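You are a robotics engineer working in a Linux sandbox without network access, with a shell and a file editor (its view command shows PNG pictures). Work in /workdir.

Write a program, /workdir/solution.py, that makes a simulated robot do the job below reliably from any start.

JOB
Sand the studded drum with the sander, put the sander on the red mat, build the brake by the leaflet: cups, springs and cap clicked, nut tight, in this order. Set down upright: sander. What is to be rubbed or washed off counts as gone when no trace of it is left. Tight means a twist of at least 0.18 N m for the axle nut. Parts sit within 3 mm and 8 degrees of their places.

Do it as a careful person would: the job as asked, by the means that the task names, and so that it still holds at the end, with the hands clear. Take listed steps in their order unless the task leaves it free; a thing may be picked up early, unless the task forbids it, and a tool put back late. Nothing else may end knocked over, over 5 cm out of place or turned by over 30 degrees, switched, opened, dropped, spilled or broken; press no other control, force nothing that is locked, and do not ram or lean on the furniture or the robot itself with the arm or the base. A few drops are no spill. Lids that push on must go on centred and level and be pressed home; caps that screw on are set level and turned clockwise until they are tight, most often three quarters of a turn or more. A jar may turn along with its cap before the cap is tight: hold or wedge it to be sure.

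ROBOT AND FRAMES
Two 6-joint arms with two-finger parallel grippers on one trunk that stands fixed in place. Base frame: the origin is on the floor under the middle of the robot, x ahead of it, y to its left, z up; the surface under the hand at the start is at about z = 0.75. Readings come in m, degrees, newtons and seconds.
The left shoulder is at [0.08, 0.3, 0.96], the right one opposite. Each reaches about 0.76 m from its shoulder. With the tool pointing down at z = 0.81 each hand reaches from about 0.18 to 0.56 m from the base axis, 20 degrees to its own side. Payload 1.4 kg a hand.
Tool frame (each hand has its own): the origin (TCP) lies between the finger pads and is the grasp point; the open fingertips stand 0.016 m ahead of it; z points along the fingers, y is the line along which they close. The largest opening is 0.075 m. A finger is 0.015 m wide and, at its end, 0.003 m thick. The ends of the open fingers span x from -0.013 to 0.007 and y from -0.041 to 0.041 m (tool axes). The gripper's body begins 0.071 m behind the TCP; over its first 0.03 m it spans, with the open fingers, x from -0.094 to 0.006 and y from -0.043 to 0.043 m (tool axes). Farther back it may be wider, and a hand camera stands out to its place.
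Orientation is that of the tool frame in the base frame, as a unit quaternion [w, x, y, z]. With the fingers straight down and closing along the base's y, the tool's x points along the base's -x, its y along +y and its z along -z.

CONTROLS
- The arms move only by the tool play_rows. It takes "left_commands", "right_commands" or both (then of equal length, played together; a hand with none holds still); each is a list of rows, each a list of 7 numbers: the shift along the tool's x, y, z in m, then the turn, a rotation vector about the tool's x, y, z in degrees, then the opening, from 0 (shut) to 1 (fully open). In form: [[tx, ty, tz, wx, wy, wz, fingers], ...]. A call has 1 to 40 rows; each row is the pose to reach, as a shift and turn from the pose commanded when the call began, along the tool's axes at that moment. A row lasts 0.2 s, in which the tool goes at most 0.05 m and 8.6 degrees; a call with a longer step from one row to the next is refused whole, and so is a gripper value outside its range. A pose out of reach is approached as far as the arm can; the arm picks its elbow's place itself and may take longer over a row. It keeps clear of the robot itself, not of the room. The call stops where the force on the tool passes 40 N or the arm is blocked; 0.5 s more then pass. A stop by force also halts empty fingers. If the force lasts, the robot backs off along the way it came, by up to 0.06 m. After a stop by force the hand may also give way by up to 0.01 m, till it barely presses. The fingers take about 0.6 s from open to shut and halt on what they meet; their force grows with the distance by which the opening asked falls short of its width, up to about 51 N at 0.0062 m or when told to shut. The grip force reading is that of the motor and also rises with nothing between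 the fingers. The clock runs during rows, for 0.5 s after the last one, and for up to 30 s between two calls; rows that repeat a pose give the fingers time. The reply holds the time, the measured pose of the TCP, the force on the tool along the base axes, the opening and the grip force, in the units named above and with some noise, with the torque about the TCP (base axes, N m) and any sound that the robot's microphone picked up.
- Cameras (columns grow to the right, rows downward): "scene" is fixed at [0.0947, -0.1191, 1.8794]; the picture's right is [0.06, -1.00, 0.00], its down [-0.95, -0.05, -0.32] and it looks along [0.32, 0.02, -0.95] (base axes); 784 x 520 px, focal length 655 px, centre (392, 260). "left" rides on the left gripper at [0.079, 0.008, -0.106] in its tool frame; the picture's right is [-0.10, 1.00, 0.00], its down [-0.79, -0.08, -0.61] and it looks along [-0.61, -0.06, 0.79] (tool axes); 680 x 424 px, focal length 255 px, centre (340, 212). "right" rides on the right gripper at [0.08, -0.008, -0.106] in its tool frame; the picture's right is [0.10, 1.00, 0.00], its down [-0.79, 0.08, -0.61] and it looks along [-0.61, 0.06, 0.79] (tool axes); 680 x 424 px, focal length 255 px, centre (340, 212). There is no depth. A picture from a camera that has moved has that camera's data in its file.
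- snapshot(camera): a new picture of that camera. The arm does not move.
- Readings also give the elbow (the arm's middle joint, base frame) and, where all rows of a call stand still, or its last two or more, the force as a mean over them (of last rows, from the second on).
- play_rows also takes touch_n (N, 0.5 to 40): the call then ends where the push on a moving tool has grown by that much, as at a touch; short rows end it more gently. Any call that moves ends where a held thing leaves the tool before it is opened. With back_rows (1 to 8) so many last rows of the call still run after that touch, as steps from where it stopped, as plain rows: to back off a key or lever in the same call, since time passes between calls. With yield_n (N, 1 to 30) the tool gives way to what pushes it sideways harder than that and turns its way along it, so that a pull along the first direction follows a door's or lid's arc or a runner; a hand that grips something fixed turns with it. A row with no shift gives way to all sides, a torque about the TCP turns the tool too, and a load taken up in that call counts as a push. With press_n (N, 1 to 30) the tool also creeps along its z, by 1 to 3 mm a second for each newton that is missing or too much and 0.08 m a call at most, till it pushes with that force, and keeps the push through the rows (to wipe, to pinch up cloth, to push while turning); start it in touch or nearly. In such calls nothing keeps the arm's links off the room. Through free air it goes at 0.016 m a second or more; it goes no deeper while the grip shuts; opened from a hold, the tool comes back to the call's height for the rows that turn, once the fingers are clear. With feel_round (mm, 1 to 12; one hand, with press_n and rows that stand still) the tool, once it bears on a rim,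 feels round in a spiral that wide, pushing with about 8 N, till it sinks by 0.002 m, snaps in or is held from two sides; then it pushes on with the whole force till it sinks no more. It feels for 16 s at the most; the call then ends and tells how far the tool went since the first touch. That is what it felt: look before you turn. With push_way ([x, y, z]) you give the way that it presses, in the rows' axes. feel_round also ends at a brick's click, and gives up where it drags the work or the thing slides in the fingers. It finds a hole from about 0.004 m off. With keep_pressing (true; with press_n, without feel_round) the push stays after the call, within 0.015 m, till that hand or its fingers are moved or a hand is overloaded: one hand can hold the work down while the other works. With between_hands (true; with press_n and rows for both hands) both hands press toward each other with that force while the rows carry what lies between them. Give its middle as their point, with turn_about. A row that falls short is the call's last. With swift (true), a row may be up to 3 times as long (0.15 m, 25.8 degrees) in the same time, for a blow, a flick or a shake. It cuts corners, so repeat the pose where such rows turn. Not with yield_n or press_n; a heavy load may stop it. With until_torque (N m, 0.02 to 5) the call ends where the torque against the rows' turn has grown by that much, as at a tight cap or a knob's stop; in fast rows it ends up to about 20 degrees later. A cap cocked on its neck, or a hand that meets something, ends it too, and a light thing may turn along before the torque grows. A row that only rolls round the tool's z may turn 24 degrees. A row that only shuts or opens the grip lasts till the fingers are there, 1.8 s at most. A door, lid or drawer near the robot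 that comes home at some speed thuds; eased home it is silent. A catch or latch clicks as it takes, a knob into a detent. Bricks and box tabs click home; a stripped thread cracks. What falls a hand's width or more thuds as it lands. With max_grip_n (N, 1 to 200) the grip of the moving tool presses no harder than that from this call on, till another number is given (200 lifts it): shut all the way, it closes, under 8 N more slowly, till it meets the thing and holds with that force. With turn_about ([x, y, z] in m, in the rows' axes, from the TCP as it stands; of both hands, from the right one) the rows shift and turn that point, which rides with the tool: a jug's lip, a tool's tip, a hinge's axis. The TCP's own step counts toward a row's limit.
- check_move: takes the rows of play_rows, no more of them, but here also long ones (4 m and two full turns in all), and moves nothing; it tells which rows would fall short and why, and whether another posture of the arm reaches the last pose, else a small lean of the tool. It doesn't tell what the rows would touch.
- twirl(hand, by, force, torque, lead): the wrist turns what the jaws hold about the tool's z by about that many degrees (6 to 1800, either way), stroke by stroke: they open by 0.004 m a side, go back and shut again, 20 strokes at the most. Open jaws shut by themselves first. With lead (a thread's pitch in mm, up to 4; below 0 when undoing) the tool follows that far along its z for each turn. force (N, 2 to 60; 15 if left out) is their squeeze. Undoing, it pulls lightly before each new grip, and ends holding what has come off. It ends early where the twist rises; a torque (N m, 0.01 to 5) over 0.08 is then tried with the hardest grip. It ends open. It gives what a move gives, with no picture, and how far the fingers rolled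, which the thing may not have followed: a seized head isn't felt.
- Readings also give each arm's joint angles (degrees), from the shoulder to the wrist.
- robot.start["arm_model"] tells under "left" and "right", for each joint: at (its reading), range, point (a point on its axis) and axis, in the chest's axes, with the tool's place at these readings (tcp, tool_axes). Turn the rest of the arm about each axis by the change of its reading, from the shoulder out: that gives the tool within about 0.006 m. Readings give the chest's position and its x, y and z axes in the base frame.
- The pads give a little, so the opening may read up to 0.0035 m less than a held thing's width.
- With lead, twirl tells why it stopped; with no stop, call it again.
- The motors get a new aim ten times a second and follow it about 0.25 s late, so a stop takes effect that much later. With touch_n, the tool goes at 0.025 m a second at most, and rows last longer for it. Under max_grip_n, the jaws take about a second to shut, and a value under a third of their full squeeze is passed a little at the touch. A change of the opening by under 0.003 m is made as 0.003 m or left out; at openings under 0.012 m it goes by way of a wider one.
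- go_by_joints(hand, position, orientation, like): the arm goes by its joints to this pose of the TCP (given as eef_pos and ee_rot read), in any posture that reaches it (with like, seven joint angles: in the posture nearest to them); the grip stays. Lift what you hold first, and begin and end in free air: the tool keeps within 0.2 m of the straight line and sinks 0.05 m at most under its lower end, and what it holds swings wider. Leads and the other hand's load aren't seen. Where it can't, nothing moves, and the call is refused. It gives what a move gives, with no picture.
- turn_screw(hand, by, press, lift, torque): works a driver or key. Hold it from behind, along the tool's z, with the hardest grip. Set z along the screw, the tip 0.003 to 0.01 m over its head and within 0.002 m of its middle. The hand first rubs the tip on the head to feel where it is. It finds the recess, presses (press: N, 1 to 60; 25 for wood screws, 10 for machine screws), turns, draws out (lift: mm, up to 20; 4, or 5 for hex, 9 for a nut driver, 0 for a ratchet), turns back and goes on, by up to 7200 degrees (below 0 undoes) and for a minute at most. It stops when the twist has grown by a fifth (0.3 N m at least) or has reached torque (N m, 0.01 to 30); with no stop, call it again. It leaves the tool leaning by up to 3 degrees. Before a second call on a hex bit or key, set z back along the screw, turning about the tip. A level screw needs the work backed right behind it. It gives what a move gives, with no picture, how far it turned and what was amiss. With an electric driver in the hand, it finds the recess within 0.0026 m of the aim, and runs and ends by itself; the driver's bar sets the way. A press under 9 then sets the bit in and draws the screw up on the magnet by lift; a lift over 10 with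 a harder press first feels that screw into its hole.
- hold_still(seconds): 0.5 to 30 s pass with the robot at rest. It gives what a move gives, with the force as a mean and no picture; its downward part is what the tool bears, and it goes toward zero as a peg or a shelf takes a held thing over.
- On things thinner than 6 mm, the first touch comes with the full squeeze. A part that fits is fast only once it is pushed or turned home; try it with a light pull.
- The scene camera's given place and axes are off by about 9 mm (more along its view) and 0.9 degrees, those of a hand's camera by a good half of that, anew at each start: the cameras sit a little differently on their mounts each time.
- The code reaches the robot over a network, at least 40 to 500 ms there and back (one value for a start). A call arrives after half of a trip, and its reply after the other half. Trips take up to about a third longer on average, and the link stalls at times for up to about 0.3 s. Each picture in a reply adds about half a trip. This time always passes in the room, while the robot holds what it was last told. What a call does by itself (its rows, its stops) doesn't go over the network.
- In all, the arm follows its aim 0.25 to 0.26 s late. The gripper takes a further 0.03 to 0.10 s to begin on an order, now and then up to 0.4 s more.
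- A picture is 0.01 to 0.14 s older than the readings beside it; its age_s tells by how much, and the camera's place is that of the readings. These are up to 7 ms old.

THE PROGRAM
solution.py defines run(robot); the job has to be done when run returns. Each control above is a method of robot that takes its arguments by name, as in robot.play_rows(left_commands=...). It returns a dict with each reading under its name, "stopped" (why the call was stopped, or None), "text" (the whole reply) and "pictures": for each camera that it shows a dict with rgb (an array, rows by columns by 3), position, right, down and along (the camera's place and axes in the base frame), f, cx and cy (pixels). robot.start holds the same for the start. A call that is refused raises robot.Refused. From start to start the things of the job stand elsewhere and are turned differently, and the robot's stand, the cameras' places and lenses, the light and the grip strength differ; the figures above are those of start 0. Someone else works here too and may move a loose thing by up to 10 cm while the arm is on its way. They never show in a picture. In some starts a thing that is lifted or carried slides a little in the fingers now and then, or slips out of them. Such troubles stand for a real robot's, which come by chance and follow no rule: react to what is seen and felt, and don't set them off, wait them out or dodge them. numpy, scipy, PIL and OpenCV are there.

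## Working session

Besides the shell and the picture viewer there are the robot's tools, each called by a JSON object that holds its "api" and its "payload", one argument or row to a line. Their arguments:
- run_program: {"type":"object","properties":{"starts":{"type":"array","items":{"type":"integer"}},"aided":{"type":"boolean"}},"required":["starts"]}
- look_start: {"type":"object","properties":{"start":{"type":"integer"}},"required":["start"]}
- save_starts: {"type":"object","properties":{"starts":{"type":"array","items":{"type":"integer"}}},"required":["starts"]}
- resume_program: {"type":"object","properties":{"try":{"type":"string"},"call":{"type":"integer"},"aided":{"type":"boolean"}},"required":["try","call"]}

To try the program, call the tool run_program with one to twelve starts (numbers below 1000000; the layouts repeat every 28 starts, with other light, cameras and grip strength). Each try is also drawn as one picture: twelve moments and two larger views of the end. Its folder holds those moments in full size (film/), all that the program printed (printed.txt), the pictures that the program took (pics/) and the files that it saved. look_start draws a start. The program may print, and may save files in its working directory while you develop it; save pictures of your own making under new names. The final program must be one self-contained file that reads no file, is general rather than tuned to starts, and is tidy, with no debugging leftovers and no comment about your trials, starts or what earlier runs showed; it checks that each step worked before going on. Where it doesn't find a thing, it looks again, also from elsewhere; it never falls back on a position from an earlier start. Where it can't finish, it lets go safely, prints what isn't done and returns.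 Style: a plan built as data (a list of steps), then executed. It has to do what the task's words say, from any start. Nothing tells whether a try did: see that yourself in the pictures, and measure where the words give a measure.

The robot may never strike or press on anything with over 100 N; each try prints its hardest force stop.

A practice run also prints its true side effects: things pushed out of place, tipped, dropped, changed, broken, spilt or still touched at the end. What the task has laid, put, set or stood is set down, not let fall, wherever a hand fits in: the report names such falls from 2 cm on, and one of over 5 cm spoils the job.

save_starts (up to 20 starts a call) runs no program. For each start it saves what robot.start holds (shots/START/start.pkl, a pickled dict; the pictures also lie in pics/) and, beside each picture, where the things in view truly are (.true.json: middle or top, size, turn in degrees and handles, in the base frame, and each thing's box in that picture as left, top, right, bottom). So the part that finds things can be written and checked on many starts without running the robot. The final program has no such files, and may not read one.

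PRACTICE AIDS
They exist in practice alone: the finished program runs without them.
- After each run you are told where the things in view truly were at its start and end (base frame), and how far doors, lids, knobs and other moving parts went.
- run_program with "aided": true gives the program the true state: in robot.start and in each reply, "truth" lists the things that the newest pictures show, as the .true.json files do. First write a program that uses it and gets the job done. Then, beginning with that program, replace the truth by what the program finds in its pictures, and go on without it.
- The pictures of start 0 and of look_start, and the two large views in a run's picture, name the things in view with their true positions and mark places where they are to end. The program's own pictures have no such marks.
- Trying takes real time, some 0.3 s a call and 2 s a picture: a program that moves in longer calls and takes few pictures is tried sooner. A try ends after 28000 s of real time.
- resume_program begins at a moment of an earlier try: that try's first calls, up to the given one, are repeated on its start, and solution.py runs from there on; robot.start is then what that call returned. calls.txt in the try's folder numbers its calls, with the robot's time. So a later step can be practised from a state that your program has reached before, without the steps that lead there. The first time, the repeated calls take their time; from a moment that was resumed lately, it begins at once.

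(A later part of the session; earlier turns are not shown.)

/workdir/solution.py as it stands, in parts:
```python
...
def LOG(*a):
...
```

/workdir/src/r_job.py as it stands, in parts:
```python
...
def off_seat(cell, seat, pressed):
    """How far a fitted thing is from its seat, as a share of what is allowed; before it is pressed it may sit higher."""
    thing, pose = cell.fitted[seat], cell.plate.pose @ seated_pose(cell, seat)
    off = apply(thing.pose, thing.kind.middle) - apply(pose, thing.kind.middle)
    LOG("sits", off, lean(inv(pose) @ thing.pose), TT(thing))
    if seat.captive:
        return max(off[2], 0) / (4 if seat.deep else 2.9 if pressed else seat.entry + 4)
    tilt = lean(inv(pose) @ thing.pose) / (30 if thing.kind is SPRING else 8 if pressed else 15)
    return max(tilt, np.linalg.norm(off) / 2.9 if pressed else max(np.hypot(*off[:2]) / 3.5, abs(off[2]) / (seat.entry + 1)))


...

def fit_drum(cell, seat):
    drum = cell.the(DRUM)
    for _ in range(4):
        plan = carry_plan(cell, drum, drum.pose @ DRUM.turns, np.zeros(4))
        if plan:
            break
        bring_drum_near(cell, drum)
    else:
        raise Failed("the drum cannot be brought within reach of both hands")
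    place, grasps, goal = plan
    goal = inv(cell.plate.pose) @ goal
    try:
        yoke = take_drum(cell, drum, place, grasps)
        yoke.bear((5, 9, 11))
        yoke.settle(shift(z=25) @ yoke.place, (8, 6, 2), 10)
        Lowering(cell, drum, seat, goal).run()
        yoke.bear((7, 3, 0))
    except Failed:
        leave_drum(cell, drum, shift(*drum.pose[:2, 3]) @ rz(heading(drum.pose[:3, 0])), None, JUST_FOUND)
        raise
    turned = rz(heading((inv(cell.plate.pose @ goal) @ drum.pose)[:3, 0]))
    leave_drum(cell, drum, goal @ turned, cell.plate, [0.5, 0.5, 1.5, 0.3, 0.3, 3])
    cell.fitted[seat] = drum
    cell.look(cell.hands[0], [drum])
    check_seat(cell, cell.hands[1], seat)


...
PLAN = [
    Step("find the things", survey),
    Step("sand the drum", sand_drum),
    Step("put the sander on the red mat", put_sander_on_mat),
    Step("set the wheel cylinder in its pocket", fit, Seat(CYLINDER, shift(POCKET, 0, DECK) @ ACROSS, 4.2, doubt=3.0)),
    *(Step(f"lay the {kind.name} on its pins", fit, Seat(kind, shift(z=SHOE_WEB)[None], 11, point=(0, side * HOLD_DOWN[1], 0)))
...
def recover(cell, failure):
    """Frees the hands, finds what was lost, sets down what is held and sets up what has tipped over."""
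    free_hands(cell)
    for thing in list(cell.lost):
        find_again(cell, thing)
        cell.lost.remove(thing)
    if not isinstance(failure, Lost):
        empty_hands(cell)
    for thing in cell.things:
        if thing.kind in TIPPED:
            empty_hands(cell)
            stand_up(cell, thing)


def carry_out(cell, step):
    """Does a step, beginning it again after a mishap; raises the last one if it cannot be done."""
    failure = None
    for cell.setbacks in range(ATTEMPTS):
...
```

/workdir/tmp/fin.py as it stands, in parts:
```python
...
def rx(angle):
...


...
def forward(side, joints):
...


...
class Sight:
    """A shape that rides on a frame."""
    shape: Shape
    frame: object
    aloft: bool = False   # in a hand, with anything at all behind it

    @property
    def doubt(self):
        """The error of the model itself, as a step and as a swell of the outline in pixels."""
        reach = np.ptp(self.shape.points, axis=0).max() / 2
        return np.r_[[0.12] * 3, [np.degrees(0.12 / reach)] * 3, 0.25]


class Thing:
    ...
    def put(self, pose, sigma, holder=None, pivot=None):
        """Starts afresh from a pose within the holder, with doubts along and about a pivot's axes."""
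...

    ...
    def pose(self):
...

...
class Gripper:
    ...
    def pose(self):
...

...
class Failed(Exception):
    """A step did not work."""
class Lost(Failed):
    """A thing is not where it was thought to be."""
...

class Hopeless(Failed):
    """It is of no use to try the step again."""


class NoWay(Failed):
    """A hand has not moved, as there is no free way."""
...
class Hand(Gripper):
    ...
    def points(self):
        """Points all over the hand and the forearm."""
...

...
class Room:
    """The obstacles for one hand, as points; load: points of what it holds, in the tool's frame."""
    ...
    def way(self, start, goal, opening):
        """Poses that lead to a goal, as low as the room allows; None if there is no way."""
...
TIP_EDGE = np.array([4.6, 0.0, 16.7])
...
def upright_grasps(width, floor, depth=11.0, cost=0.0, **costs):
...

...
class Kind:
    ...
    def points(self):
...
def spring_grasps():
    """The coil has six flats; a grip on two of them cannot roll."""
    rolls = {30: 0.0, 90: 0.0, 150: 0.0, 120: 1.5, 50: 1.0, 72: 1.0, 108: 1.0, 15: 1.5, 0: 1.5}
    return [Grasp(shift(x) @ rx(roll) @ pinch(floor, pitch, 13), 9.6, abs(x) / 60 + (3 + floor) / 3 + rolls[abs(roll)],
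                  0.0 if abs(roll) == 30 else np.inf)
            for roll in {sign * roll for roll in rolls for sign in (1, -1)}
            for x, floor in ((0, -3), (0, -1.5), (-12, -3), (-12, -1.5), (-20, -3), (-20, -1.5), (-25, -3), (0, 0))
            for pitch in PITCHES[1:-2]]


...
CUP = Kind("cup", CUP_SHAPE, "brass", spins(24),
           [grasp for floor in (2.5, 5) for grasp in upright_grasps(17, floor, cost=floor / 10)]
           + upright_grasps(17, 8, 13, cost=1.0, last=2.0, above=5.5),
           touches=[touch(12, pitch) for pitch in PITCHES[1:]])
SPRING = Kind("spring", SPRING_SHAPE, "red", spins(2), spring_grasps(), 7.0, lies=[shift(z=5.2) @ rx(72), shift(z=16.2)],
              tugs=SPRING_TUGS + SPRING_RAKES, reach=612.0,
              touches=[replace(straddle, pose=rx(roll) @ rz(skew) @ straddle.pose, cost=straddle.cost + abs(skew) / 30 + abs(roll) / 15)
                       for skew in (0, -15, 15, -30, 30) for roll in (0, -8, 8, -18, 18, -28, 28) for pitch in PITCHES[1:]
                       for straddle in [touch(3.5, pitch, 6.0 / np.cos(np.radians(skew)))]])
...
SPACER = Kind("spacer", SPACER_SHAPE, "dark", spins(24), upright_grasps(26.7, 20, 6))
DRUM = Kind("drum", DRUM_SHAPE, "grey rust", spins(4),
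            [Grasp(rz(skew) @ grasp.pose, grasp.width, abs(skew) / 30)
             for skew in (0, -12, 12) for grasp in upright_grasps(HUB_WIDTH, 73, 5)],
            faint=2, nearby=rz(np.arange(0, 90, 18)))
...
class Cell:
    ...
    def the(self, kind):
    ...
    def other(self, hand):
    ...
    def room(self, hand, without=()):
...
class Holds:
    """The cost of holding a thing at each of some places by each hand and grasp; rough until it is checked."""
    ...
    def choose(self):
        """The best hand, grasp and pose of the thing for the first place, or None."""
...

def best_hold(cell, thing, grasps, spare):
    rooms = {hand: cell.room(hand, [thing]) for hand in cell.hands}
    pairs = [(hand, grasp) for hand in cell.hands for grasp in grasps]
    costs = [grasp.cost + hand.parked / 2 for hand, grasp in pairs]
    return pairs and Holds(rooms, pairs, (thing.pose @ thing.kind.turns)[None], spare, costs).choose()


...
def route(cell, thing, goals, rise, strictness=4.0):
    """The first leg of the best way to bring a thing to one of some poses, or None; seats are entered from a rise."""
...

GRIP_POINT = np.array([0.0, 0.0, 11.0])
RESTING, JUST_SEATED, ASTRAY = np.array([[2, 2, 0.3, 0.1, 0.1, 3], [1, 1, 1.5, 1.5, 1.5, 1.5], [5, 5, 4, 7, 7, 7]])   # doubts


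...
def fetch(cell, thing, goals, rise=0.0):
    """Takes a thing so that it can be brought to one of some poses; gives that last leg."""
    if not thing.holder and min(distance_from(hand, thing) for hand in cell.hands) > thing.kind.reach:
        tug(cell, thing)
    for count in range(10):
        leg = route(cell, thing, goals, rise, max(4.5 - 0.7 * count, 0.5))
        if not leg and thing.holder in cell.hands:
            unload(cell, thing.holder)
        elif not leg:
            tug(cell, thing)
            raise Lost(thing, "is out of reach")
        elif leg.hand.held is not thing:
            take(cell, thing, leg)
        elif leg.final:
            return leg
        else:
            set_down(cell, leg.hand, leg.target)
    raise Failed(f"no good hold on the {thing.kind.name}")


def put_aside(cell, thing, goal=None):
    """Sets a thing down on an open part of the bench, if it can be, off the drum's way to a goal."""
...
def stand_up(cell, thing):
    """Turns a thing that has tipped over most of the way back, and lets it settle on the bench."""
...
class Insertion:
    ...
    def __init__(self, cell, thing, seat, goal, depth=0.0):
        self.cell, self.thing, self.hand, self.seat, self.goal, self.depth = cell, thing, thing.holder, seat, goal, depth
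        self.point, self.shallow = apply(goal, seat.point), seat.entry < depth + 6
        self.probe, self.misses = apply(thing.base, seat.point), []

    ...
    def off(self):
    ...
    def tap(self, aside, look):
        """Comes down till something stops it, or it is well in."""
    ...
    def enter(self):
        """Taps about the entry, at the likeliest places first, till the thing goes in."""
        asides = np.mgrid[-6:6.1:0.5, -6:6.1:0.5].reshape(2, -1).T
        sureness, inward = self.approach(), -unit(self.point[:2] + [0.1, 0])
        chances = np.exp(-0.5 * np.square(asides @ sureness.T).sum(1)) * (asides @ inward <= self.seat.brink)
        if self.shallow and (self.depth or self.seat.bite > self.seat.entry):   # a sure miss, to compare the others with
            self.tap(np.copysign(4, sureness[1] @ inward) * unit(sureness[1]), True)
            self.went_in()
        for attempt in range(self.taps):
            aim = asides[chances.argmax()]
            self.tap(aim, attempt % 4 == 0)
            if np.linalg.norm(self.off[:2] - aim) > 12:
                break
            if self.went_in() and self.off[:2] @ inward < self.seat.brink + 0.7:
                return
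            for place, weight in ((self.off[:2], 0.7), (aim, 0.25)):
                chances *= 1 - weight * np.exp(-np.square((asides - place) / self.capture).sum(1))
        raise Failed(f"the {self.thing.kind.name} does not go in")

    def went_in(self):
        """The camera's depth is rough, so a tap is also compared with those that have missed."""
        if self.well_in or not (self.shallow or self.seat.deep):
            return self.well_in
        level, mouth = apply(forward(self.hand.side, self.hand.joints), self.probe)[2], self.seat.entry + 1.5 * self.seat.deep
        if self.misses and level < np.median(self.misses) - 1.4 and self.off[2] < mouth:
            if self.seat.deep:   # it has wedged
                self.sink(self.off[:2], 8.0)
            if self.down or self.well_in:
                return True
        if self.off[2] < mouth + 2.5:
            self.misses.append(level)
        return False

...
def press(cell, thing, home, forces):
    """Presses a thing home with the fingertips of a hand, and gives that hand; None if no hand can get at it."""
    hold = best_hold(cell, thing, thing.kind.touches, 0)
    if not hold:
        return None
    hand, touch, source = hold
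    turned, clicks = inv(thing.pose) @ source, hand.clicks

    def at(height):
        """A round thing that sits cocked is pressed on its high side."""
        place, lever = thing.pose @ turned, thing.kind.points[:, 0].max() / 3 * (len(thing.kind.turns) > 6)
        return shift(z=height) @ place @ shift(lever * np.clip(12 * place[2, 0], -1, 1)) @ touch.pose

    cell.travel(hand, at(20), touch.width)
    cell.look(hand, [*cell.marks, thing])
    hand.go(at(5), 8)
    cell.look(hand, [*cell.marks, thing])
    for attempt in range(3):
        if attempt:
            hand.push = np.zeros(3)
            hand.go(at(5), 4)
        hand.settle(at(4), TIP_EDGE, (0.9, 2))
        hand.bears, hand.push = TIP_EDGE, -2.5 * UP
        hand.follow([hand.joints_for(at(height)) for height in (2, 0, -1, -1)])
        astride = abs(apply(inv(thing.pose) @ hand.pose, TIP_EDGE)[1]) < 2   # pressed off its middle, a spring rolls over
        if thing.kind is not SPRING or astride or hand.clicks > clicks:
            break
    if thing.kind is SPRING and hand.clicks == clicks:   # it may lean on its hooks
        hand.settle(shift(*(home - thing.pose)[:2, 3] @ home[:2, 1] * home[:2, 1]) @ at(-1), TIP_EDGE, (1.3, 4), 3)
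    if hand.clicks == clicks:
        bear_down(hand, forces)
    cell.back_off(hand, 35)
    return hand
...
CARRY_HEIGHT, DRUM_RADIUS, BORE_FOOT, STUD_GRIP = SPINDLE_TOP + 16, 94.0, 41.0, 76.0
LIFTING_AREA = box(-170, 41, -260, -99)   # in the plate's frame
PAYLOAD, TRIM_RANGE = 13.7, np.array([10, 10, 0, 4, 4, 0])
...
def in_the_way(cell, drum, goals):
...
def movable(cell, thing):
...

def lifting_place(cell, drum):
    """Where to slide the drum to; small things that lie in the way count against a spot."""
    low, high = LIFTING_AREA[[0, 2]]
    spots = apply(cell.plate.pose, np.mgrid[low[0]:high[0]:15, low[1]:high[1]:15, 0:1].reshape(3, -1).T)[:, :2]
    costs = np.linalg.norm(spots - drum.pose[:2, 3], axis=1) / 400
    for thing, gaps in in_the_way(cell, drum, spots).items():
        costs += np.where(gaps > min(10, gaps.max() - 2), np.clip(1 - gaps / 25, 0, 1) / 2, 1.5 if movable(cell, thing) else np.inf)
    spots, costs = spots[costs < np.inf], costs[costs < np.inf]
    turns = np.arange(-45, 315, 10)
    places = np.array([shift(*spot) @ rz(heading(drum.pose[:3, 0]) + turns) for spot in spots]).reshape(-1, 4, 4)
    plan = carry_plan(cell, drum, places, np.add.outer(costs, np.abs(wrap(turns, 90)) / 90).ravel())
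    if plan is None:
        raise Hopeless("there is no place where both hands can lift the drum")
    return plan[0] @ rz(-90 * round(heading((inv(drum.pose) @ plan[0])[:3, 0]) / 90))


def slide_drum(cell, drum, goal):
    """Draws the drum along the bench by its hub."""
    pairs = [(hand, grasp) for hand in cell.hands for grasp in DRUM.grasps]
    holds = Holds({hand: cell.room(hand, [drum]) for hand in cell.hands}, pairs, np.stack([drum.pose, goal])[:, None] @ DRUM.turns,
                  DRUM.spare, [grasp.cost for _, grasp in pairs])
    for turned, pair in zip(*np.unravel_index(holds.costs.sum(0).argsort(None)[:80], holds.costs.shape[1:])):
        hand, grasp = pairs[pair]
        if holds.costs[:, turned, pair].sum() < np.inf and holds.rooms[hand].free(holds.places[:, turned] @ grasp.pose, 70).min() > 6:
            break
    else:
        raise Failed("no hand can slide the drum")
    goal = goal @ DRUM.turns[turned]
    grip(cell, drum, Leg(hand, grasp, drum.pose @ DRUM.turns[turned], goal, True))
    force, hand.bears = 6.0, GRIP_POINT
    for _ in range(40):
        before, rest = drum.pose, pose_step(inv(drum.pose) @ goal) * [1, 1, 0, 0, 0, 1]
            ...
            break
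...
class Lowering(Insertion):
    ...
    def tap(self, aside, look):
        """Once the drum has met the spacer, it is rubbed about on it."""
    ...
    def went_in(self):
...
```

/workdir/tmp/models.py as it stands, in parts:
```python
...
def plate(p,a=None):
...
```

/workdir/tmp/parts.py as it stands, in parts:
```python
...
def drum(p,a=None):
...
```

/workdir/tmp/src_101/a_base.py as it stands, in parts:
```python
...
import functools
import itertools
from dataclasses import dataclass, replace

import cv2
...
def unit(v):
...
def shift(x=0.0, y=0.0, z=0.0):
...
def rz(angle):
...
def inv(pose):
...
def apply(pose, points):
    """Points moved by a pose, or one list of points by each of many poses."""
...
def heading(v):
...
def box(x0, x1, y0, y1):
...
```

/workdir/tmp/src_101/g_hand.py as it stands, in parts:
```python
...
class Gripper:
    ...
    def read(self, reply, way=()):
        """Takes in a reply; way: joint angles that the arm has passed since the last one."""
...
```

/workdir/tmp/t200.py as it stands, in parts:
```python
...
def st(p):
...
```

View /workdir/tmp/m1.png

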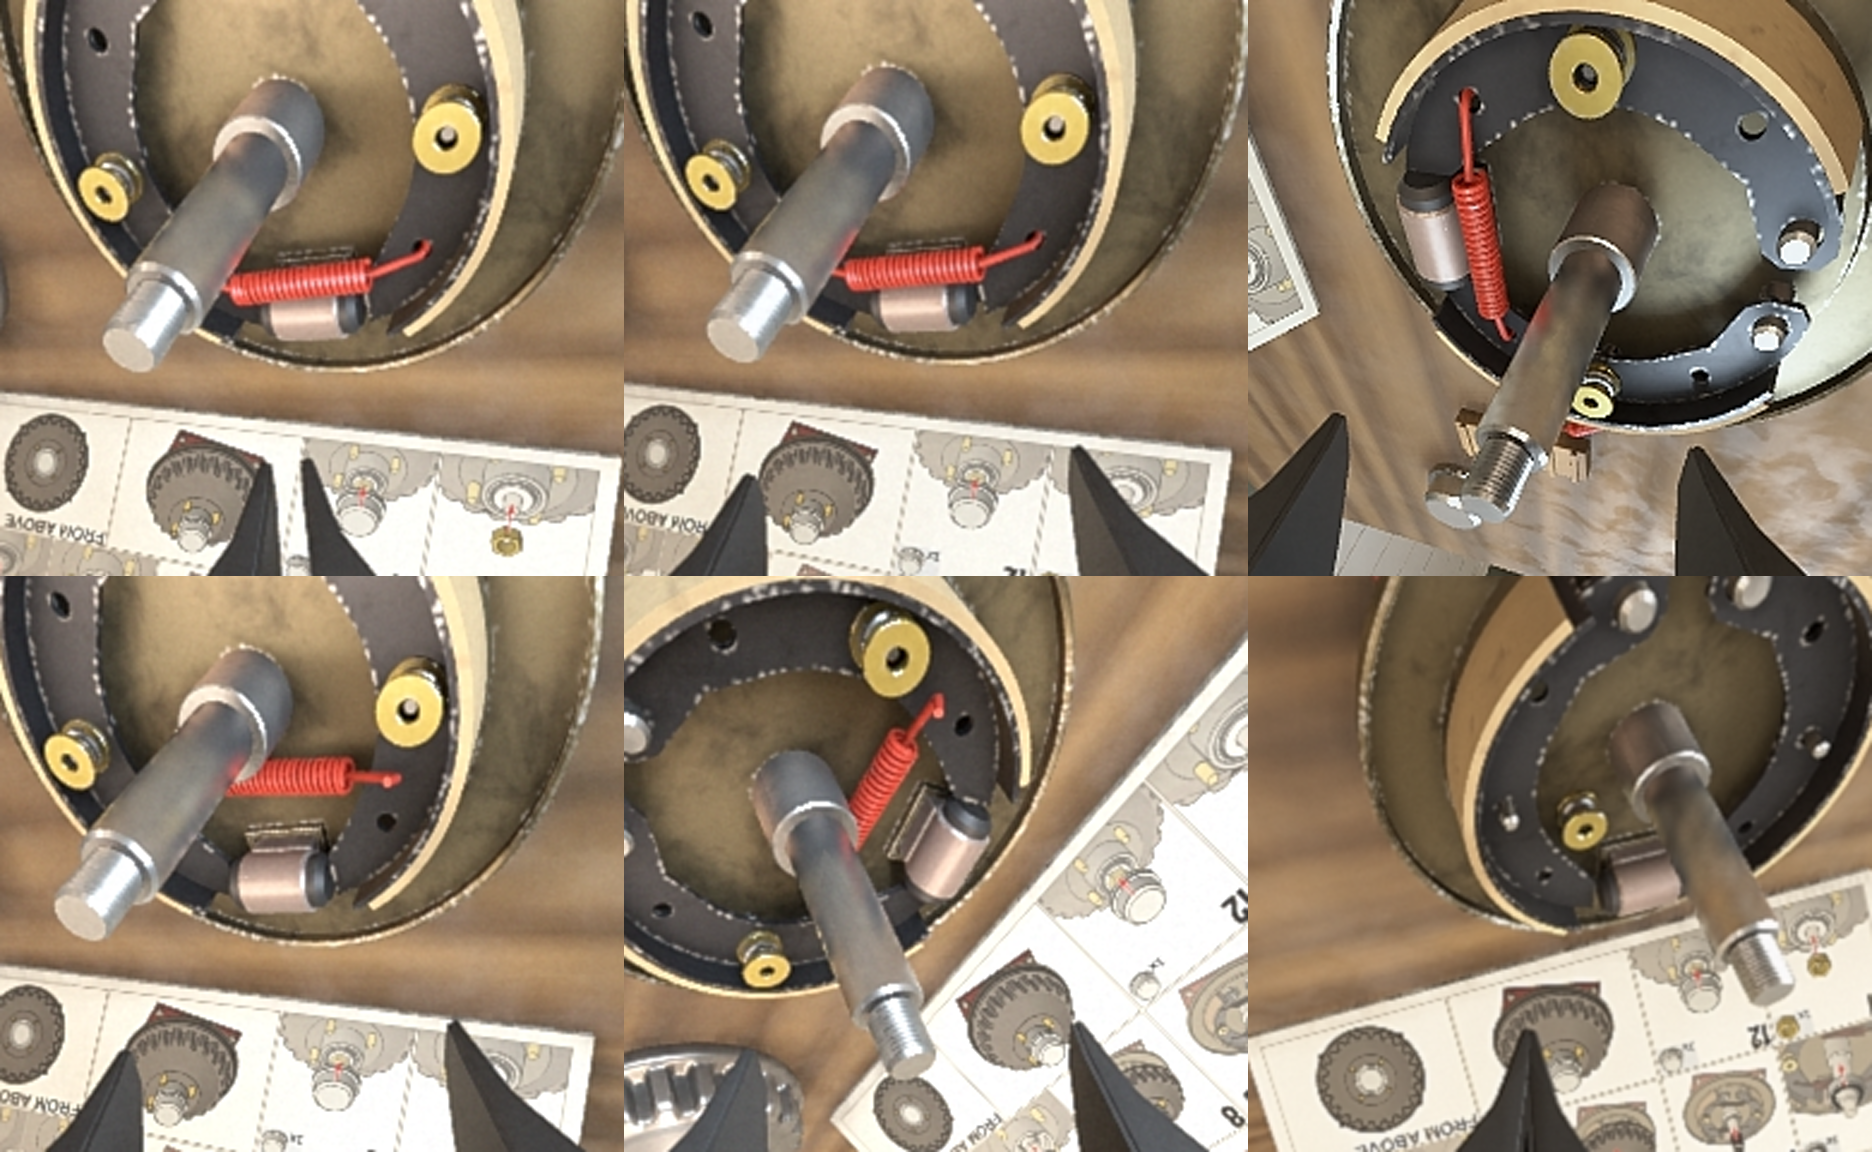

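```bash
cd /workdir && grep -n "class Lost" -B6 -A14 src/a_base.py; grep -h "route cup" runs/0[7-9]*/log.txt runs/10*/log.txt | awk '{print $NF, $0}' | grep -oE " [lr][0-9]+@\[ *[0-9]+ +-?[0-9]+ +6[01]\]:[-0-9.]+$" | sed -E 's/^ [lr]([0-9]+)@.*/\1/' | sort -n | uniq -c | tr '\n' ';'; echo
tmp/e <<'EOF'
sub("k_route", '''def best_hold(cell, thing, grasps, spare):
    rooms = {hand: cell.room(hand, [thing]) for hand in cell.hands}''', '''def best_hold(cell, thing, grasps, spare, pose=None, without=()):
    rooms = {hand: cell.room(hand, [thing, *without]) for hand in cell.hands}''')
sub("k_route", '''Holds(rooms, pairs, (thing.pose @ thing.kind.turns)[None], spare, costs).choose()''',
 '''Holds(rooms, pairs, ((thing.pose if pose is None else pose) @ thing.kind.turns)[None], spare, costs).choose()''')
sub("l_moves", '''            raise Lost(thing, "is out of reach")''', '''            raise OutOfReach(thing, "is out of reach")''')
sub("l_moves", '''    hold = best_hold(cell, thing, thing.kind.touches, 0)
    if not hold:
        return None
    hand, touch, source = hold
    turned, clicks = inv(thing.pose) @ source, hand.clicks
''', '''    def aim():
        """A coil is straddled from above, however it leans on its hooks."""
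        return shift(*thing.pose[:3, 3]) @ rz(heading(thing.pose[:3, 0])) if thing.kind is SPRING else thing.pose

    hold = best_hold(cell, thing, thing.kind.touches, 0, aim())
    if not hold:
        return None
    hand, touch, source = hold
    turned, clicks = inv(aim()) @ source, hand.clicks
''')
sub("l_moves", "place, lever = thing.pose @ turned,", "place, lever = aim() @ turned,")
sub("l_moves", "astride = abs(apply(inv(thing.pose) @ hand.pose, TIP_EDGE)[1]) < 2", "astride = abs(apply(inv(aim()) @ hand.pose, TIP_EDGE)[1]) < 2")
sub("r_job", "(30 if thing.kind is SPRING else", "(48 if thing.kind is SPRING else")
sub("l_moves", '''        if self.shallow and (self.depth or self.seat.bite > self.seat.entry):   # a sure miss, to compare the others with
            self.tap(np.copysign(4, sureness[1] @ inward) * unit(sureness[1]), True)
            self.went_in()
''', '''        if self.shallow and (self.depth or self.seat.bite > self.seat.entry):   # sure misses, to compare the others with
            for side in (1, -1) if self.seat.brink < np.inf else (1,):   # on one side, a finger may come down on a rim first
                self.tap(side * np.copysign(4, sureness[1] @ inward) * unit(sureness[1]), side > 0)
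                self.misses.append(self.level)
''')
sub("l_moves", '''    @property
    def down(self):''', '''    @property
    def level(self):
        """Its height by the arm's readings alone."""
        return apply(forward(self.hand.side, self.hand.joints), self.probe)[2]

    @property
    def down(self):''')
sub("l_moves", '''        level, mouth = apply(forward(self.hand.side, self.hand.joints), self.probe)[2], self.seat.entry + 1.5 * self.seat.deep
''', '''        level, mouth = self.level, self.seat.entry + 1.5 * self.seat.deep
''')
sub("l_moves", '''                self.misses.append(self.level)
''', '''                self.misses += [self.level] * int(not self.well_in and self.off[2] < self.seat.entry + 2.5)
''')
sub("l_moves", "level < np.median(self.misses) - 1.4", "level < statistics.median_low(self.misses) - 1.4")
sub("a_base", "import itertools\n", "import itertools\nimport statistics\n")
sub("i_kinds", "upright_grasps(17, 8, 13, cost=1.0, last=2.0, above=5.5)", "upright_grasps(17, 8, 13, cost=1.0, last=3.5, above=5.5)")
sub("i_kinds", "15: 1.5, 0: 1.5}", "15: 1.5, 0: 1.5, 175: 1.5}")
sub("r_job", '''def fit_drum(cell, seat):''', '''def slide_drum_aside(cell, drum, allowed):
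    low, high = STANDING_AREA[[0, 2]]
    spots = apply(cell.plate.pose, np.mgrid[low[0]:high[0]:15, low[1]:high[1]:15, 0:1].reshape(3, -1).T)[:, :2]
    for gaps in in_the_way(cell, drum, spots).values():
        spots = spots[gaps > min(10, gaps.max() - 2)]
    for spot in sorted(spots, key=lambda spot: np.linalg.norm(spot - drum.pose[:2, 3])):
        goal = shift(*spot - drum.pose[:2, 3]) @ drum.pose
        with contextlib.suppress(NoWay):
            if allowed(goal):
                return slide_drum(cell, drum, goal)


def make_way(cell, thing):
    """Moves aside the loose neighbour that is most in the way of a hand at a thing, if there is one."""
    loose = [other for other in cell.things if other is not thing and not other.holder and movable(cell, other)]
    hold = best_hold(cell, thing, thing.kind.grasps, thing.kind.spare, without=loose)
    if not (hold and loose):
        return
    hand, grasp, source = hold

    def crowding(kind, pose):
        return Room(hand, apply(pose, kind.points[::3])).crowding(source @ grasp.pose, grasp.width + thing.kind.spare)

    shunning = crowding(thing.kind, shift(z=-500))
    neighbour = max(loose, key=lambda other: (crowding(other.kind, other.pose), other.kind is DRUM))
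    if crowding(neighbour.kind, neighbour.pose) < shunning + 1:
        return
    if neighbour.kind is DRUM:
        return slide_drum_aside(cell, neighbour, lambda goal: crowding(DRUM, goal) <= shunning)
    put_aside(cell, neighbour)


def fit_drum(cell, seat):''')
sub("r_job", '''    for gaps in in_the_way(cell, drum, spots).values():
        spots = spots[gaps > min(10, gaps.max() - 2)]
    for spot in sorted(spots, key''', '''    clear = np.all([gaps > min(10, gaps.max() - 2) for gaps in in_the_way(cell, drum, spots).values()], 0)
    for spot in sorted(spots[clear], key''')
sub("r_job", '''            stand_up(cell, thing)


def carry_out''', '''            stand_up(cell, thing)
    if isinstance(failure, OutOfReach):
        make_way(cell, failure.thing)


def carry_out''')
sub("r_job", '''    """Frees the hands, finds what was lost, sets down what is held and sets up what has tipped over."""''', '''    """Frees the hands, finds what was lost, sets down what is held, sets up what has tipped over and clears the way."""''')
sub("n_drum", '''LIFTING_AREA = box(-170, 41, -260, -99)   # in the plate's frame''', '''LIFTING_AREA, STANDING_AREA = box(-170, 41, -260, -99), box(-170, 41, -380, -99)   # in the plate's frame''')
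sub("n_drum", '''raise Failed("no hand can slide the drum")''', '''raise NoWay("no hand can slide the drum")''')
sub("r_job", '''def slide_drum_aside(cell, drum, allowed):
    low, high = STANDING_AREA[[0, 2]]
    spots = apply(cell.plate.pose, np.mgrid[low[0]:high[0]:15, low[1]:high[1]:15, 0:1].reshape(3, -1).T)[:, :2]
''', '''def slide_drum_aside(cell, drum, allowed):
    spots = spots_in(cell, STANDING_AREA)
''')
sub("n_drum", '''    low, high = LIFTING_AREA[[0, 2]]
    spots = apply(cell.plate.pose, np.mgrid[low[0]:high[0]:15, low[1]:high[1]:15, 0:1].reshape(3, -1).T)[:, :2]
''', '''    spots = spots_in(cell, LIFTING_AREA)
''')
sub("n_drum", '''def lifting_place(cell, drum):''', '''def spots_in(cell, area):
    low, high = area[[0, 2]]
    return apply(cell.plate.pose, np.mgrid[low[0]:high[0]:15, low[1]:high[1]:15, 0:1].reshape(3, -1).T)[:, :2]


def lifting_place(cell, drum):''')
sub("a_base", "class Hopeless(", '''class OutOfReach(Lost):
    """No hand can get at a thing where it is thought to be."""


class Hopeless(''')
EOF
grep -n "^class " -A2 src/a_base.py; grep -n "NoWay" src/*.py | cut -c1-150
```

```text
      9 0;     52 1;      3 17;     40 18;     23 19;     18 20;      3 21;      4 31;      2 32;      2 33;      7 34;      1 35;     10 36;
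!! NOT FOUND /workdir/src/a_base.py class Hopeless(
src/g_hand.py:163:class NoWay(Failed):
src/j_cell.py:104:            raise NoWay(f"no free way for the {hand.side} hand")
src/l_moves.py:395:        except (Lost, NoWay):
src/n_drum.py:91:        raise NoWay("no hand can slide the drum")
src/q_survey.py:57:        with contextlib.suppress(NoWay):
src/q_survey.py:171:        with contextlib.suppress(NoWay):
src/r_job.py:20:            with contextlib.suppress(NoWay):
src/r_job.py:59:        with contextlib.suppress(NoWay):
src/r_job.py:150:        with contextlib.suppress(NoWay):
```

```bash
cd /workdir && sed -n 150,180p src/g_hand.py; tmp/e <<'EOF'
sub("g_hand", "class Hopeless(", '''class OutOfReach(Lost):
    """No hand can get at a thing where it is thought to be."""


class Hopeless(''')
EOF
grep -n "^class " src/g_hand.py; tmp/b 17; cat > tmp/t202.py <<'EOF'
exec(open('/workdir/tmp/t200.py').read())
cell=st('102_start223/state_594.pkl'); sp=cell.the(SPACER); drum=cell.the(DRUM); d0=drum.pose
class Done(Exception): pass
def grip(cell,thing,leg): print('GRIP',thing.kind.name,leg.hand.side,leg.target[:3,3].round()); thing.put(leg.target,RESTING); raise Done
def put_aside(cell,thing,goal=None): print('ASIDE',thing.kind.name); raise Done
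for xy,dd in (((634,-3),(542,-112)),((680,-70),(563,-146)),((634,-3),(500,-100)),((700,-10),(563,-146))):
    sp.put(shift(*xy,0),RESTING); drum.put(shift(*dd,0)@rz(-40),RESTING); t=time.time()
    print(xy,dd,bool(route(cell,sp,cell.plate.pose@PLAN[11].seat.poses,87)))
    try: make_way(cell,sp)
    except Done: pass
    print('  after',bool(route(cell,sp,cell.plate.pose@PLAN[11].seat.poses,87)),round(time.time()-t,1))
EOF
cat > tmp/t201.py <<'EOF'
exec(open('/workdir/tmp/t200.py').read())
cell=st('102_start219/state_276.pkl'); s=cell.the(SPRING); seat=PLAN[8].seat
for z,roll in ((55,180),(55,160),(55,-160)):
    s.put(cell.plate.pose@shift(19.5,8,z)@rz(90)@rx(roll),RESTING)
    t=time.time(); print(z,roll,bool(route(cell,s,cell.plate.pose@seat.poses,27)),time.time()-t)
for x,roll in ((37,0),(41,-30),(42,-40),(33,30)):
    s.put(cell.plate.pose@shift(x,0,68.5)@rz(90)@rx(-roll),RESTING)
    print(x,roll,bool(best_hold(cell,s,SPRING.touches,0,shift(*s.pose[:3,3])@rz(heading(s.pose[:3,0])))),bool(best_hold(cell,s,SPRING.touches,0)))
for p,step in (('102_start223/state_247.pkl',6),('102_start223/state_292.pkl',7),('102_start222/state_262.pkl',6),('102_start219/state_206.pkl',6)):
    cell=st(p); seat=PLAN[step].seat
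    for cup in [t for t in cell.things if t.kind is CUP and not t.holder]: route(cell,cup,cell.plate.pose@seat.poses,28)
EOF
(timeout 100 python tmp/t201.py > tmp/o1.txt 2>&1; echo END >> tmp/o1.txt ) & timeout 100 python tmp/t202.py 2>&1 | grep -v choose | cut -c1-160; wait; cat tmp/o1.txt | cut -c1-170
```

```text
class Lost(Failed):
    """A thing is not where it was thought to be."""

    def __init__(self, thing, words="is not where it should be"):
        super().__init__(f"the {thing.kind.name} {words}")
        self.thing = thing


class Hopeless(Failed):
    """It is of no use to try the step again."""


class NoWay(Failed):
    """A hand has not moved, as there is no free way."""


def between(first, second, share):
    """The pose that is a share of the way from one pose to another."""
    return first @ step_pose(share * pose_step(inv(first) @ second))


def row_count(first, second, pace):
    step = pose_step(inv(first) @ second)
    return max(np.linalg.norm(step[:3]) / min(pace, ROW_SHIFT), np.linalg.norm(step[3:]) / ROW_TURN)


class Hand(Gripper):
    stays = False   # where it is, while the other one moves
    grip_limit = HARDEST_GRIP

33:class Gripper:
147:class Failed(Exception):
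151:class Lost(Failed):
159:class OutOfReach(Lost):
163:class Hopeless(Failed):
167:class NoWay(Failed):
181:class Hand(Gripper):
!! ATTR belief sum 384
    route spacer 6.629170573229176 31 r8@[634  -3   0]:5.4 r8@[389 -48   0]:-0.0 l8@[389 -48   0]:-0.1 l8@[595 125  83]:-0.1
(634, -3) (542, -112) True
GRIP drum left [ 621. -150.    0.]
    route spacer 1.050911602836711 15 r9@[634  -3   0]:-0.1 r9@[464 -92   0]:-0.1 l8@[464 -92   0]:-0.1 l8@[595 125  83]:-0.1
  after True 0.9
(680, -70) (563, -146) False
GRIP drum right [ 577. -240.    0.]
    route spacer 1.0945036384176008 1 r10@[680 -70   0]:-0.1 r10@[464 -92   0]:-0.1 l8@[464 -92   0]:-0.1 l8@[595 125  83]:-0.1
  after True 0.5
(634, -3) (500, -100) False
GRIP drum left [ 621. -150.    0.]
    route spacer 1.050911602836711 15 r9@[634  -3   0]:-0.1 r9@[464 -92   0]:-0.1 l8@[464 -92   0]:-0.1 l8@[595 125  83]:-0.1
  after True 0.6
(700, -10) (563, -146) False
GRIP drum right [ 562. -225.    0.]
    route spacer 3.5036415866986026 1 r10@[700 -10   0]:2.3 r10@[464 -92   0]:-0.1 l8@[464 -92   0]:-0.1 l8@[595 125  83]:-0.1
  after True 0.5
55 180 False 5.434605360031128
55 160 False 2.5441689491271973
55 -160 False 7.314844846725464
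    choose 3.531577415543505 left 153.03269952901096
    choose 3.531131245283127 left 153.03269952901096
37 0 True True
    choose 3.8898972112390804 left 153.03269952901096
    choose 4.758042393272866 left 137.1541183641111
41 -30 True True
    choose 4.084997575312491 left 153.03269952901096
    choose 5.736353171435139 left 130.8116185818775
42 -40 True True
    choose 3.5307450400642146 left 137.38438521021044
    choose 6.066168302196596 left 121.26409629325559
33 30 True True
    route cup 7.672622156404776 114 l6@[444 310   0]:0.1 l6@[427 187   0]:-0.1 r36@[427 187   0]:-0.0 r36@[595  68  61]:5.2
    route cup 6.194397766464584 102 r36@[404 296   0]:1.0 r36@[595  68  61]:5.2
    route cup 5.435361925181785 126 l33@[444 310   0]:0.9 l33@[594 181  61]:4.6
    route cup 6.955907255095116 181 l33@[322 397   0]:1.8 l33@[546 -35  61]:5.1
    route cup 5.640973414556237 131 r36@[308 326   0]:1.3 r36@[546 -35  61]:4.4
    route cup 4.839364759070255 271 l31@[338 474   0]:0.9 l31@[493  65  61]:4.0
    route cup 5.898213676823941 280 r36@[255 287   0]:1.6 r36@[493  65  61]:4.3
END
```

```bash
cd /workdir && tmp/e <<'EOF'
sub("i_kinds", "15: 1.5, 0: 1.5, 175: 1.5}", "15: 1.5, 0: 1.5}")
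sub("i_kinds", "cost=1.0, last=3.5, above=5.5)", "cost=1.0, last=2.5, above=5.5)")
sub("a_base", "import itertools\nimport statistics\n", "import itertools\n")
sub("l_moves", '''        if self.shallow and (self.depth or self.seat.bite > self.seat.entry):   # sure misses, to compare the others with
            for side in (1, -1) if self.seat.brink < np.inf else (1,):   # on one side, a finger may come down on a rim first
                self.tap(side * np.copysign(4, sureness[1] @ inward) * unit(sureness[1]), side > 0)
                self.misses += [self.level] * int(not self.well_in and self.off[2] < self.seat.entry + 2.5)
''', '''        if self.shallow and (self.depth or self.seat.bite > self.seat.entry):   # a sure miss, to compare the others with
            across = np.copysign(1, sureness[1] @ inward) * unit(sureness[1])
            self.tap(4 * across, True)
            self.went_in()
            if self.seat.brink < np.inf:   # that one may have come down on the shoe's rim, which is higher than the pin
                self.tap(4.5 * unit(inward - 0.6 * across), False)
                if self.misses and self.level < self.misses[0] - 1.4:
                    self.misses.clear()
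                if not self.well_in:
                    self.pin_level = self.level
                    self.misses.append(self.level)
''')
sub("l_moves", "self.probe, self.misses = apply(thing.base, seat.point), []", "self.probe, self.misses, self.pin_level = apply(thing.base, seat.point), [], np.inf")
sub("l_moves", "level < statistics.median_low(self.misses) - 1.4", "level < min(np.median(self.misses), self.pin_level + 0.3) - 1.4")
sub("l_moves", '''                if self.misses and self.level < self.misses[0] - 1.4:
                    self.misses.clear()
                if not self.well_in:
                    self.pin_level = self.level
                    self.misses.append(self.level)
''', '''                if not self.well_in:
                    self.misses.append(self.level)
                self.pin_level = min(self.misses, default=np.inf)
''')
EOF
grep -h -A60 "STEP [67] " runs/0[89]*/log.txt runs/10*/log.txt | grep -E "STEP [67]| level|sink" | sed -E 's/ +/ /g; s/^\[[0-9]+\] //; s/(sink \[[^]]*\]) 3.0 (\[[^]]*\]).*(T\[.*)/\1 \2 \3/' | cut -c1-70 | head -70; tmp/b 17; sed -n '/def enter/,/def slide/p' tmp/fin.py
```

```text
STEP 6 click the right cup on t 821.3 cpu 95.2
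sink [0. 0.] [0.7 1.6 9. ] T[496, 15, 75]/110/0 
sink [ 0. -1.] [-0.2 -0.6 1.3] T[495, 14, 68]/109/2 
STEP 7 click the left cup on t 858.5 cpu 104.5
sink [0. 0.] [0.2 0.2 6.7] T[495, 127, 75]/132/1 
sink [0. 0.] [ 0. -0.3 -1.6] T[495, 126, 67]/132/1 
STEP 6 click the right cup on t 608.7 cpu 74.3
sink [0. 0.] [1.9 1.4 6.9] T[447, 61, 76]/-163/2 
sink [0. 0.] [1.5 1.5 6.4] T[447, 61, 76]/-163/2 
sink [ 0. -1.] [-0.5 -1.1 10. ] T[444, 59, 79]/-163/3 
sink [ 0. -1.] [-0.4 -1.1 9.7] T[444, 59, 79]/-163/2 
sink [-0.5 1. ] [0.2 2. 6.2] T[445, 62, 76]/-163/2 
sink [-0.5 1. ] [0.4 1.9 6.1] T[445, 62, 76]/-163/2 
sink [0.5 0. ] [-1.6 0.9 6.1] T[444, 61, 76]/-163/2 
sink [0.5 0. ] [-1.4 0.6 6.2] T[444, 61, 76]/-163/2 
STEP 7 click the left cup on t 650.8 cpu 92.9
sink [0. 0.] [-0.8 0.1 6.7] T[445, 179, 76]/-148/2 
sink [0. 0.] [-0.6 0.2 6.4] T[445, 179, 76]/-148/2 
sink [ 0. -1.5] [-0.4 -1.7 -0.7] T[445, 176, 68]/-149/2 
STEP 6 click the right cup on t 742.5 cpu 83.3
sink [-0. 4.] [1.6 3.4 7.3] T[547, 67, 76]/91/1 
level 66.5 []
sink [0. 0.] [0.3 0.2 0.1] T[545, 64, 68]/92/1 
STEP 7 click the left cup on t 815.3 cpu 90.2
sink [0. 0.] [0.5 1.1 6.3] T[546, 178, 76]/-168/0 
sink [0. 0.] [0.2 0.5 6. ] T[546, 178, 76]/-168/0 
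sink [ 0. -1.] [-0.3 -0.6 -0.6] T[545, 176, 68]/-168/1 
STEP 6 click the right cup on t 614.8 cpu 81.4
sink [-0. 4.] [1.3 3.1 5.7] T[547, 67, 76]/151/0 
level 70.0 []
sink [0. 0.] [ 0.2 0.7 -0.2] T[545, 64, 68]/150/1 
STEP 7 click the left cup on t 677.2 cpu 88.7
sink [0. 0.] [-0. -1.6 -0.1] T[545, 176, 68]/-178/2 
STEP 6 click the right cup on t 564.9 cpu 70.7
sink [-0. 4.] [0. 5.5 7.2] T[495, 70, 75]/153/5 
level 76.8 []
sink [0. 0.] [-0.4 -0.3 0.2] T[495, 64, 68]/152/2 
STEP 7 click the left cup on t 814.7 cpu 97.8
sink [0. 0.] [-0.6 -0.6 -0.6] T[495, 176, 68]/161/2 
STEP 6 click the right cup on t 617.4 cpu 72.8
sink [-0. 4.] [1.9 3.3 6.6] T[546, 118, 76]/69/1 
level 73.6 []
sink [0. 0.] [-0.3 -0.5 -1.3] T[545, 114, 68]/69/1 
STEP 7 click the left cup on t 680.9 cpu 77.6
sink [0. 0.] [ 0.3 -0.5 -0.7] T[545, 226, 68]/-62/1 
STEP 6 click the right cup on t 813.1 cpu 91.2
sink [-0. 4.] [2.5 4.4 8.1] T[309, 325, 6]/-139/0 
level 60.5 []
sink [0. 0.] [1.4 0.7 7.2] T[309, 325, 6]/-139/0 
level 60.2 [60.5]
sink [ 0. -1.] [1.2 0.1 7. ] T[309, 325, 6]/-139/0 
level 60.0 [60.5 60.2]
sink [-0.5 1. ] [3. 1.6 7.2] T[309, 325, 6]/-139/0 
level 59.9 [60.5 60.2 60. ]
sink [-0.5 -1. ] [ 2.1 -1.2 7.3] T[309, 325, 6]/-139/0 
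level 59.9 [60.5 60.2 60. 59.9]
sink [0. 1.5] [0.5 2.3 5.4] T[309, 325, 6]/-139/0 
level 60.0 [60.5 60.2 60. 59.9 59.9]
sink [-0.5 -2. ] [ 0.2 -2.2 5.7] T[309, 325, 6]/-139/0 
level 60.2 [60.5 60.2 60. 59.9 59.9 60. ]
sink [-0.5 0. ] [-0.4 -1.9 0.2] T[309, 325, 6]/-139/0 
STEP 7 click the left cup on t 822.0 cpu 99.1
sink [0. 0.] [-0.6 -0.5 -1.3] T[309, 325, 6]/-139/0 
STEP 6 click the right cup on t 557.5 cpu 71.6
sink [-0. 4.] [1.5 5.9 7.1] T[596, 70, 76]/-17/2 
level 69.8 []
sink [0. 0.] [-0.1 1.1 1.4] T[595, 64, 70]/-17/1 
STEP 7 click the left cup on t 642.5 cpu 78.7
sink [-0. -4.] [ 1.5 -5.1 7.3] T[595, 171, 76]/-25/1 
level 69.9 []
!! ATTR belief sum 383
    def enter(self):
        """Taps about the entry, at the likeliest places first, till the thing goes in."""
        asides = np.mgrid[-6:6.1:0.5, -6:6.1:0.5].reshape(2, -1).T
        sureness, inward = self.approach(), -unit(self.point[:2] + [0.1, 0])
        chances = np.exp(-0.5 * np.square(asides @ sureness.T).sum(1)) * (asides @ inward <= self.seat.brink)
        if self.shallow and (self.depth or self.seat.bite > self.seat.entry):   # a sure miss, to compare the others with
            across = np.copysign(1, sureness[1] @ inward) * unit(sureness[1])
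            self.tap(4 * across, True)
            self.went_in()
            if self.seat.brink < np.inf:   # that one may have come down on the shoe's rim, which is higher than the pin
                self.tap(4.5 * unit(inward - 0.6 * across), False)
                if not self.well_in:
                    self.misses.append(self.level)
                self.pin_level = min(self.misses, default=np.inf)
        for attempt in range(self.taps):
            aim = asides[chances.argmax()]
            self.tap(aim, attempt % 4 == 0)
            if np.linalg.norm(self.off[:2] - aim) > 12:
                break
            if self.went_in() and self.off[:2] @ inward < self.seat.brink + 0.7:
                return
            for place, weight in ((self.off[:2], 0.7), (aim, 0.25)):
                chances *= 1 - weight * np.exp(-np.square((asides - place) / self.capture).sum(1))
        raise Failed(f"the {self.thing.kind.name} does not go in")

    def went_in(self):
        """The camera's depth is rough, so a tap is also compared with those that have missed."""
        if self.well_in or not (self.shallow or self.seat.deep):
            return self.well_in
        level, mouth = self.level, self.seat.entry + 1.5 * self.seat.deep
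        if self.misses and level < min(np.median(self.misses), self.pin_level + 0.3) - 1.4 and self.off[2] < mouth:
            if self.seat.deep:   # it has wedged
                self.sink(self.off[:2], 8.0)
            if self.down or self.well_in:
                return True
        if self.off[2] < mouth + 2.5:
            self.misses.append(level)
        return False

    def slide(self):
```

```bash
cd /workdir && tmp/e <<'EOF'
cut("l_moves", "        if self.shallow and (self.depth or self.seat.bite > self.seat.entry):", "        for attempt in range(self.taps):", '''        across = np.copysign(1, sureness[1] @ inward) * unit(sureness[1])
        if self.depth and self.seat.brink < np.inf:   # two sure misses, since one may come down on the shoe's rim instead of the pin
            for aside in (4 * across, 4.5 * unit(inward - 0.6 * across)):
                self.tap(aside, self.pin_level == np.inf)
                if self.off[2] > SURELY_ON_PIN:
                    self.pin_level = min(self.pin_level, self.level)
        elif self.shallow and (self.depth or self.seat.bite > self.seat.entry):   # a sure miss, to compare the others with
            self.tap(4 * across, True)
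            self.went_in()
''')
sub("l_moves", "level < min(np.median(self.misses), self.pin_level + 0.3) - 1.4", "level < np.median(self.misses) - 1.4")
sub("l_moves", '''        if self.well_in or not (self.shallow or self.seat.deep):
''', '''        if self.pin_level < np.inf:
            LOG("level", self.level, self.pin_level)
            return self.off[2] < SURELY_ON_PIN or (self.off[2] < self.seat.entry and self.level < self.pin_level - 2.5)
        if self.well_in or not (self.shallow or self.seat.deep):
''')
sub("l_moves", '''GRIP_POINT = np.array([0.0, 0.0, 11.0])
''', '''GRIP_POINT = np.array([0.0, 0.0, 11.0])
SURELY_ON_PIN = 2.5   # a cup that is seen less high over its seat has its pin inside it
''')
EOF
sed -i 's/SURELY_ON_PIN/SURELY_THREADED/g' src/l_moves.py; tmp/b 17; sed -n '/def enter/,/def slide/p' tmp/fin.py; cp tmp/fin.py solution.py; cp tmp/fin.py tmp/final_103.py; rm -rf tmp/src_103; cp -r src tmp/src_103; python -c "exec(open('solution.py').read()); print(len(PLAN))"; awk 'length>140' solution.py | wc -l
```

```text
!! ATTR belief sum 383
    def enter(self):
        """Taps about the entry, at the likeliest places first, till the thing goes in."""
        asides = np.mgrid[-6:6.1:0.5, -6:6.1:0.5].reshape(2, -1).T
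        sureness, inward = self.approach(), -unit(self.point[:2] + [0.1, 0])
        chances = np.exp(-0.5 * np.square(asides @ sureness.T).sum(1)) * (asides @ inward <= self.seat.brink)
        across = np.copysign(1, sureness[1] @ inward) * unit(sureness[1])
        if self.depth and self.seat.brink < np.inf:   # two sure misses, since one may come down on the shoe's rim instead of the pin
            for aside in (4 * across, 4.5 * unit(inward - 0.6 * across)):
                self.tap(aside, self.pin_level == np.inf)
                if self.off[2] > SURELY_THREADED:
                    self.pin_level = min(self.pin_level, self.level)
        elif self.shallow and (self.depth or self.seat.bite > self.seat.entry):   # a sure miss, to compare the others with
            self.tap(4 * across, True)
            self.went_in()
        for attempt in range(self.taps):
            aim = asides[chances.argmax()]
            self.tap(aim, attempt % 4 == 0)
            if np.linalg.norm(self.off[:2] - aim) > 12:
                break
            if self.went_in() and self.off[:2] @ inward < self.seat.brink + 0.7:
                return
            for place, weight in ((self.off[:2], 0.7), (aim, 0.25)):
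                chances *= 1 - weight * np.exp(-np.square((asides - place) / self.capture).sum(1))
        raise Failed(f"the {self.thing.kind.name} does not go in")

    def went_in(self):
        """The camera's depth is rough, so a tap is also compared with those that have missed."""
        if self.pin_level < np.inf:
            return self.off[2] < SURELY_THREADED or (self.off[2] < self.seat.entry and self.level < self.pin_level - 2.5)
        if self.well_in or not (self.shallow or self.seat.deep):
            return self.well_in
        level, mouth = self.level, self.seat.entry + 1.5 * self.seat.deep
        if self.misses and level < np.median(self.misses) - 1.4 and self.off[2] < mouth:
            if self.seat.deep:   # it has wedged
                self.sink(self.off[:2], 8.0)
            if self.down or self.well_in:
                return True
        if self.off[2] < mouth + 2.5:
            self.misses.append(level)
        return False

    def slide(self):
18
0
```

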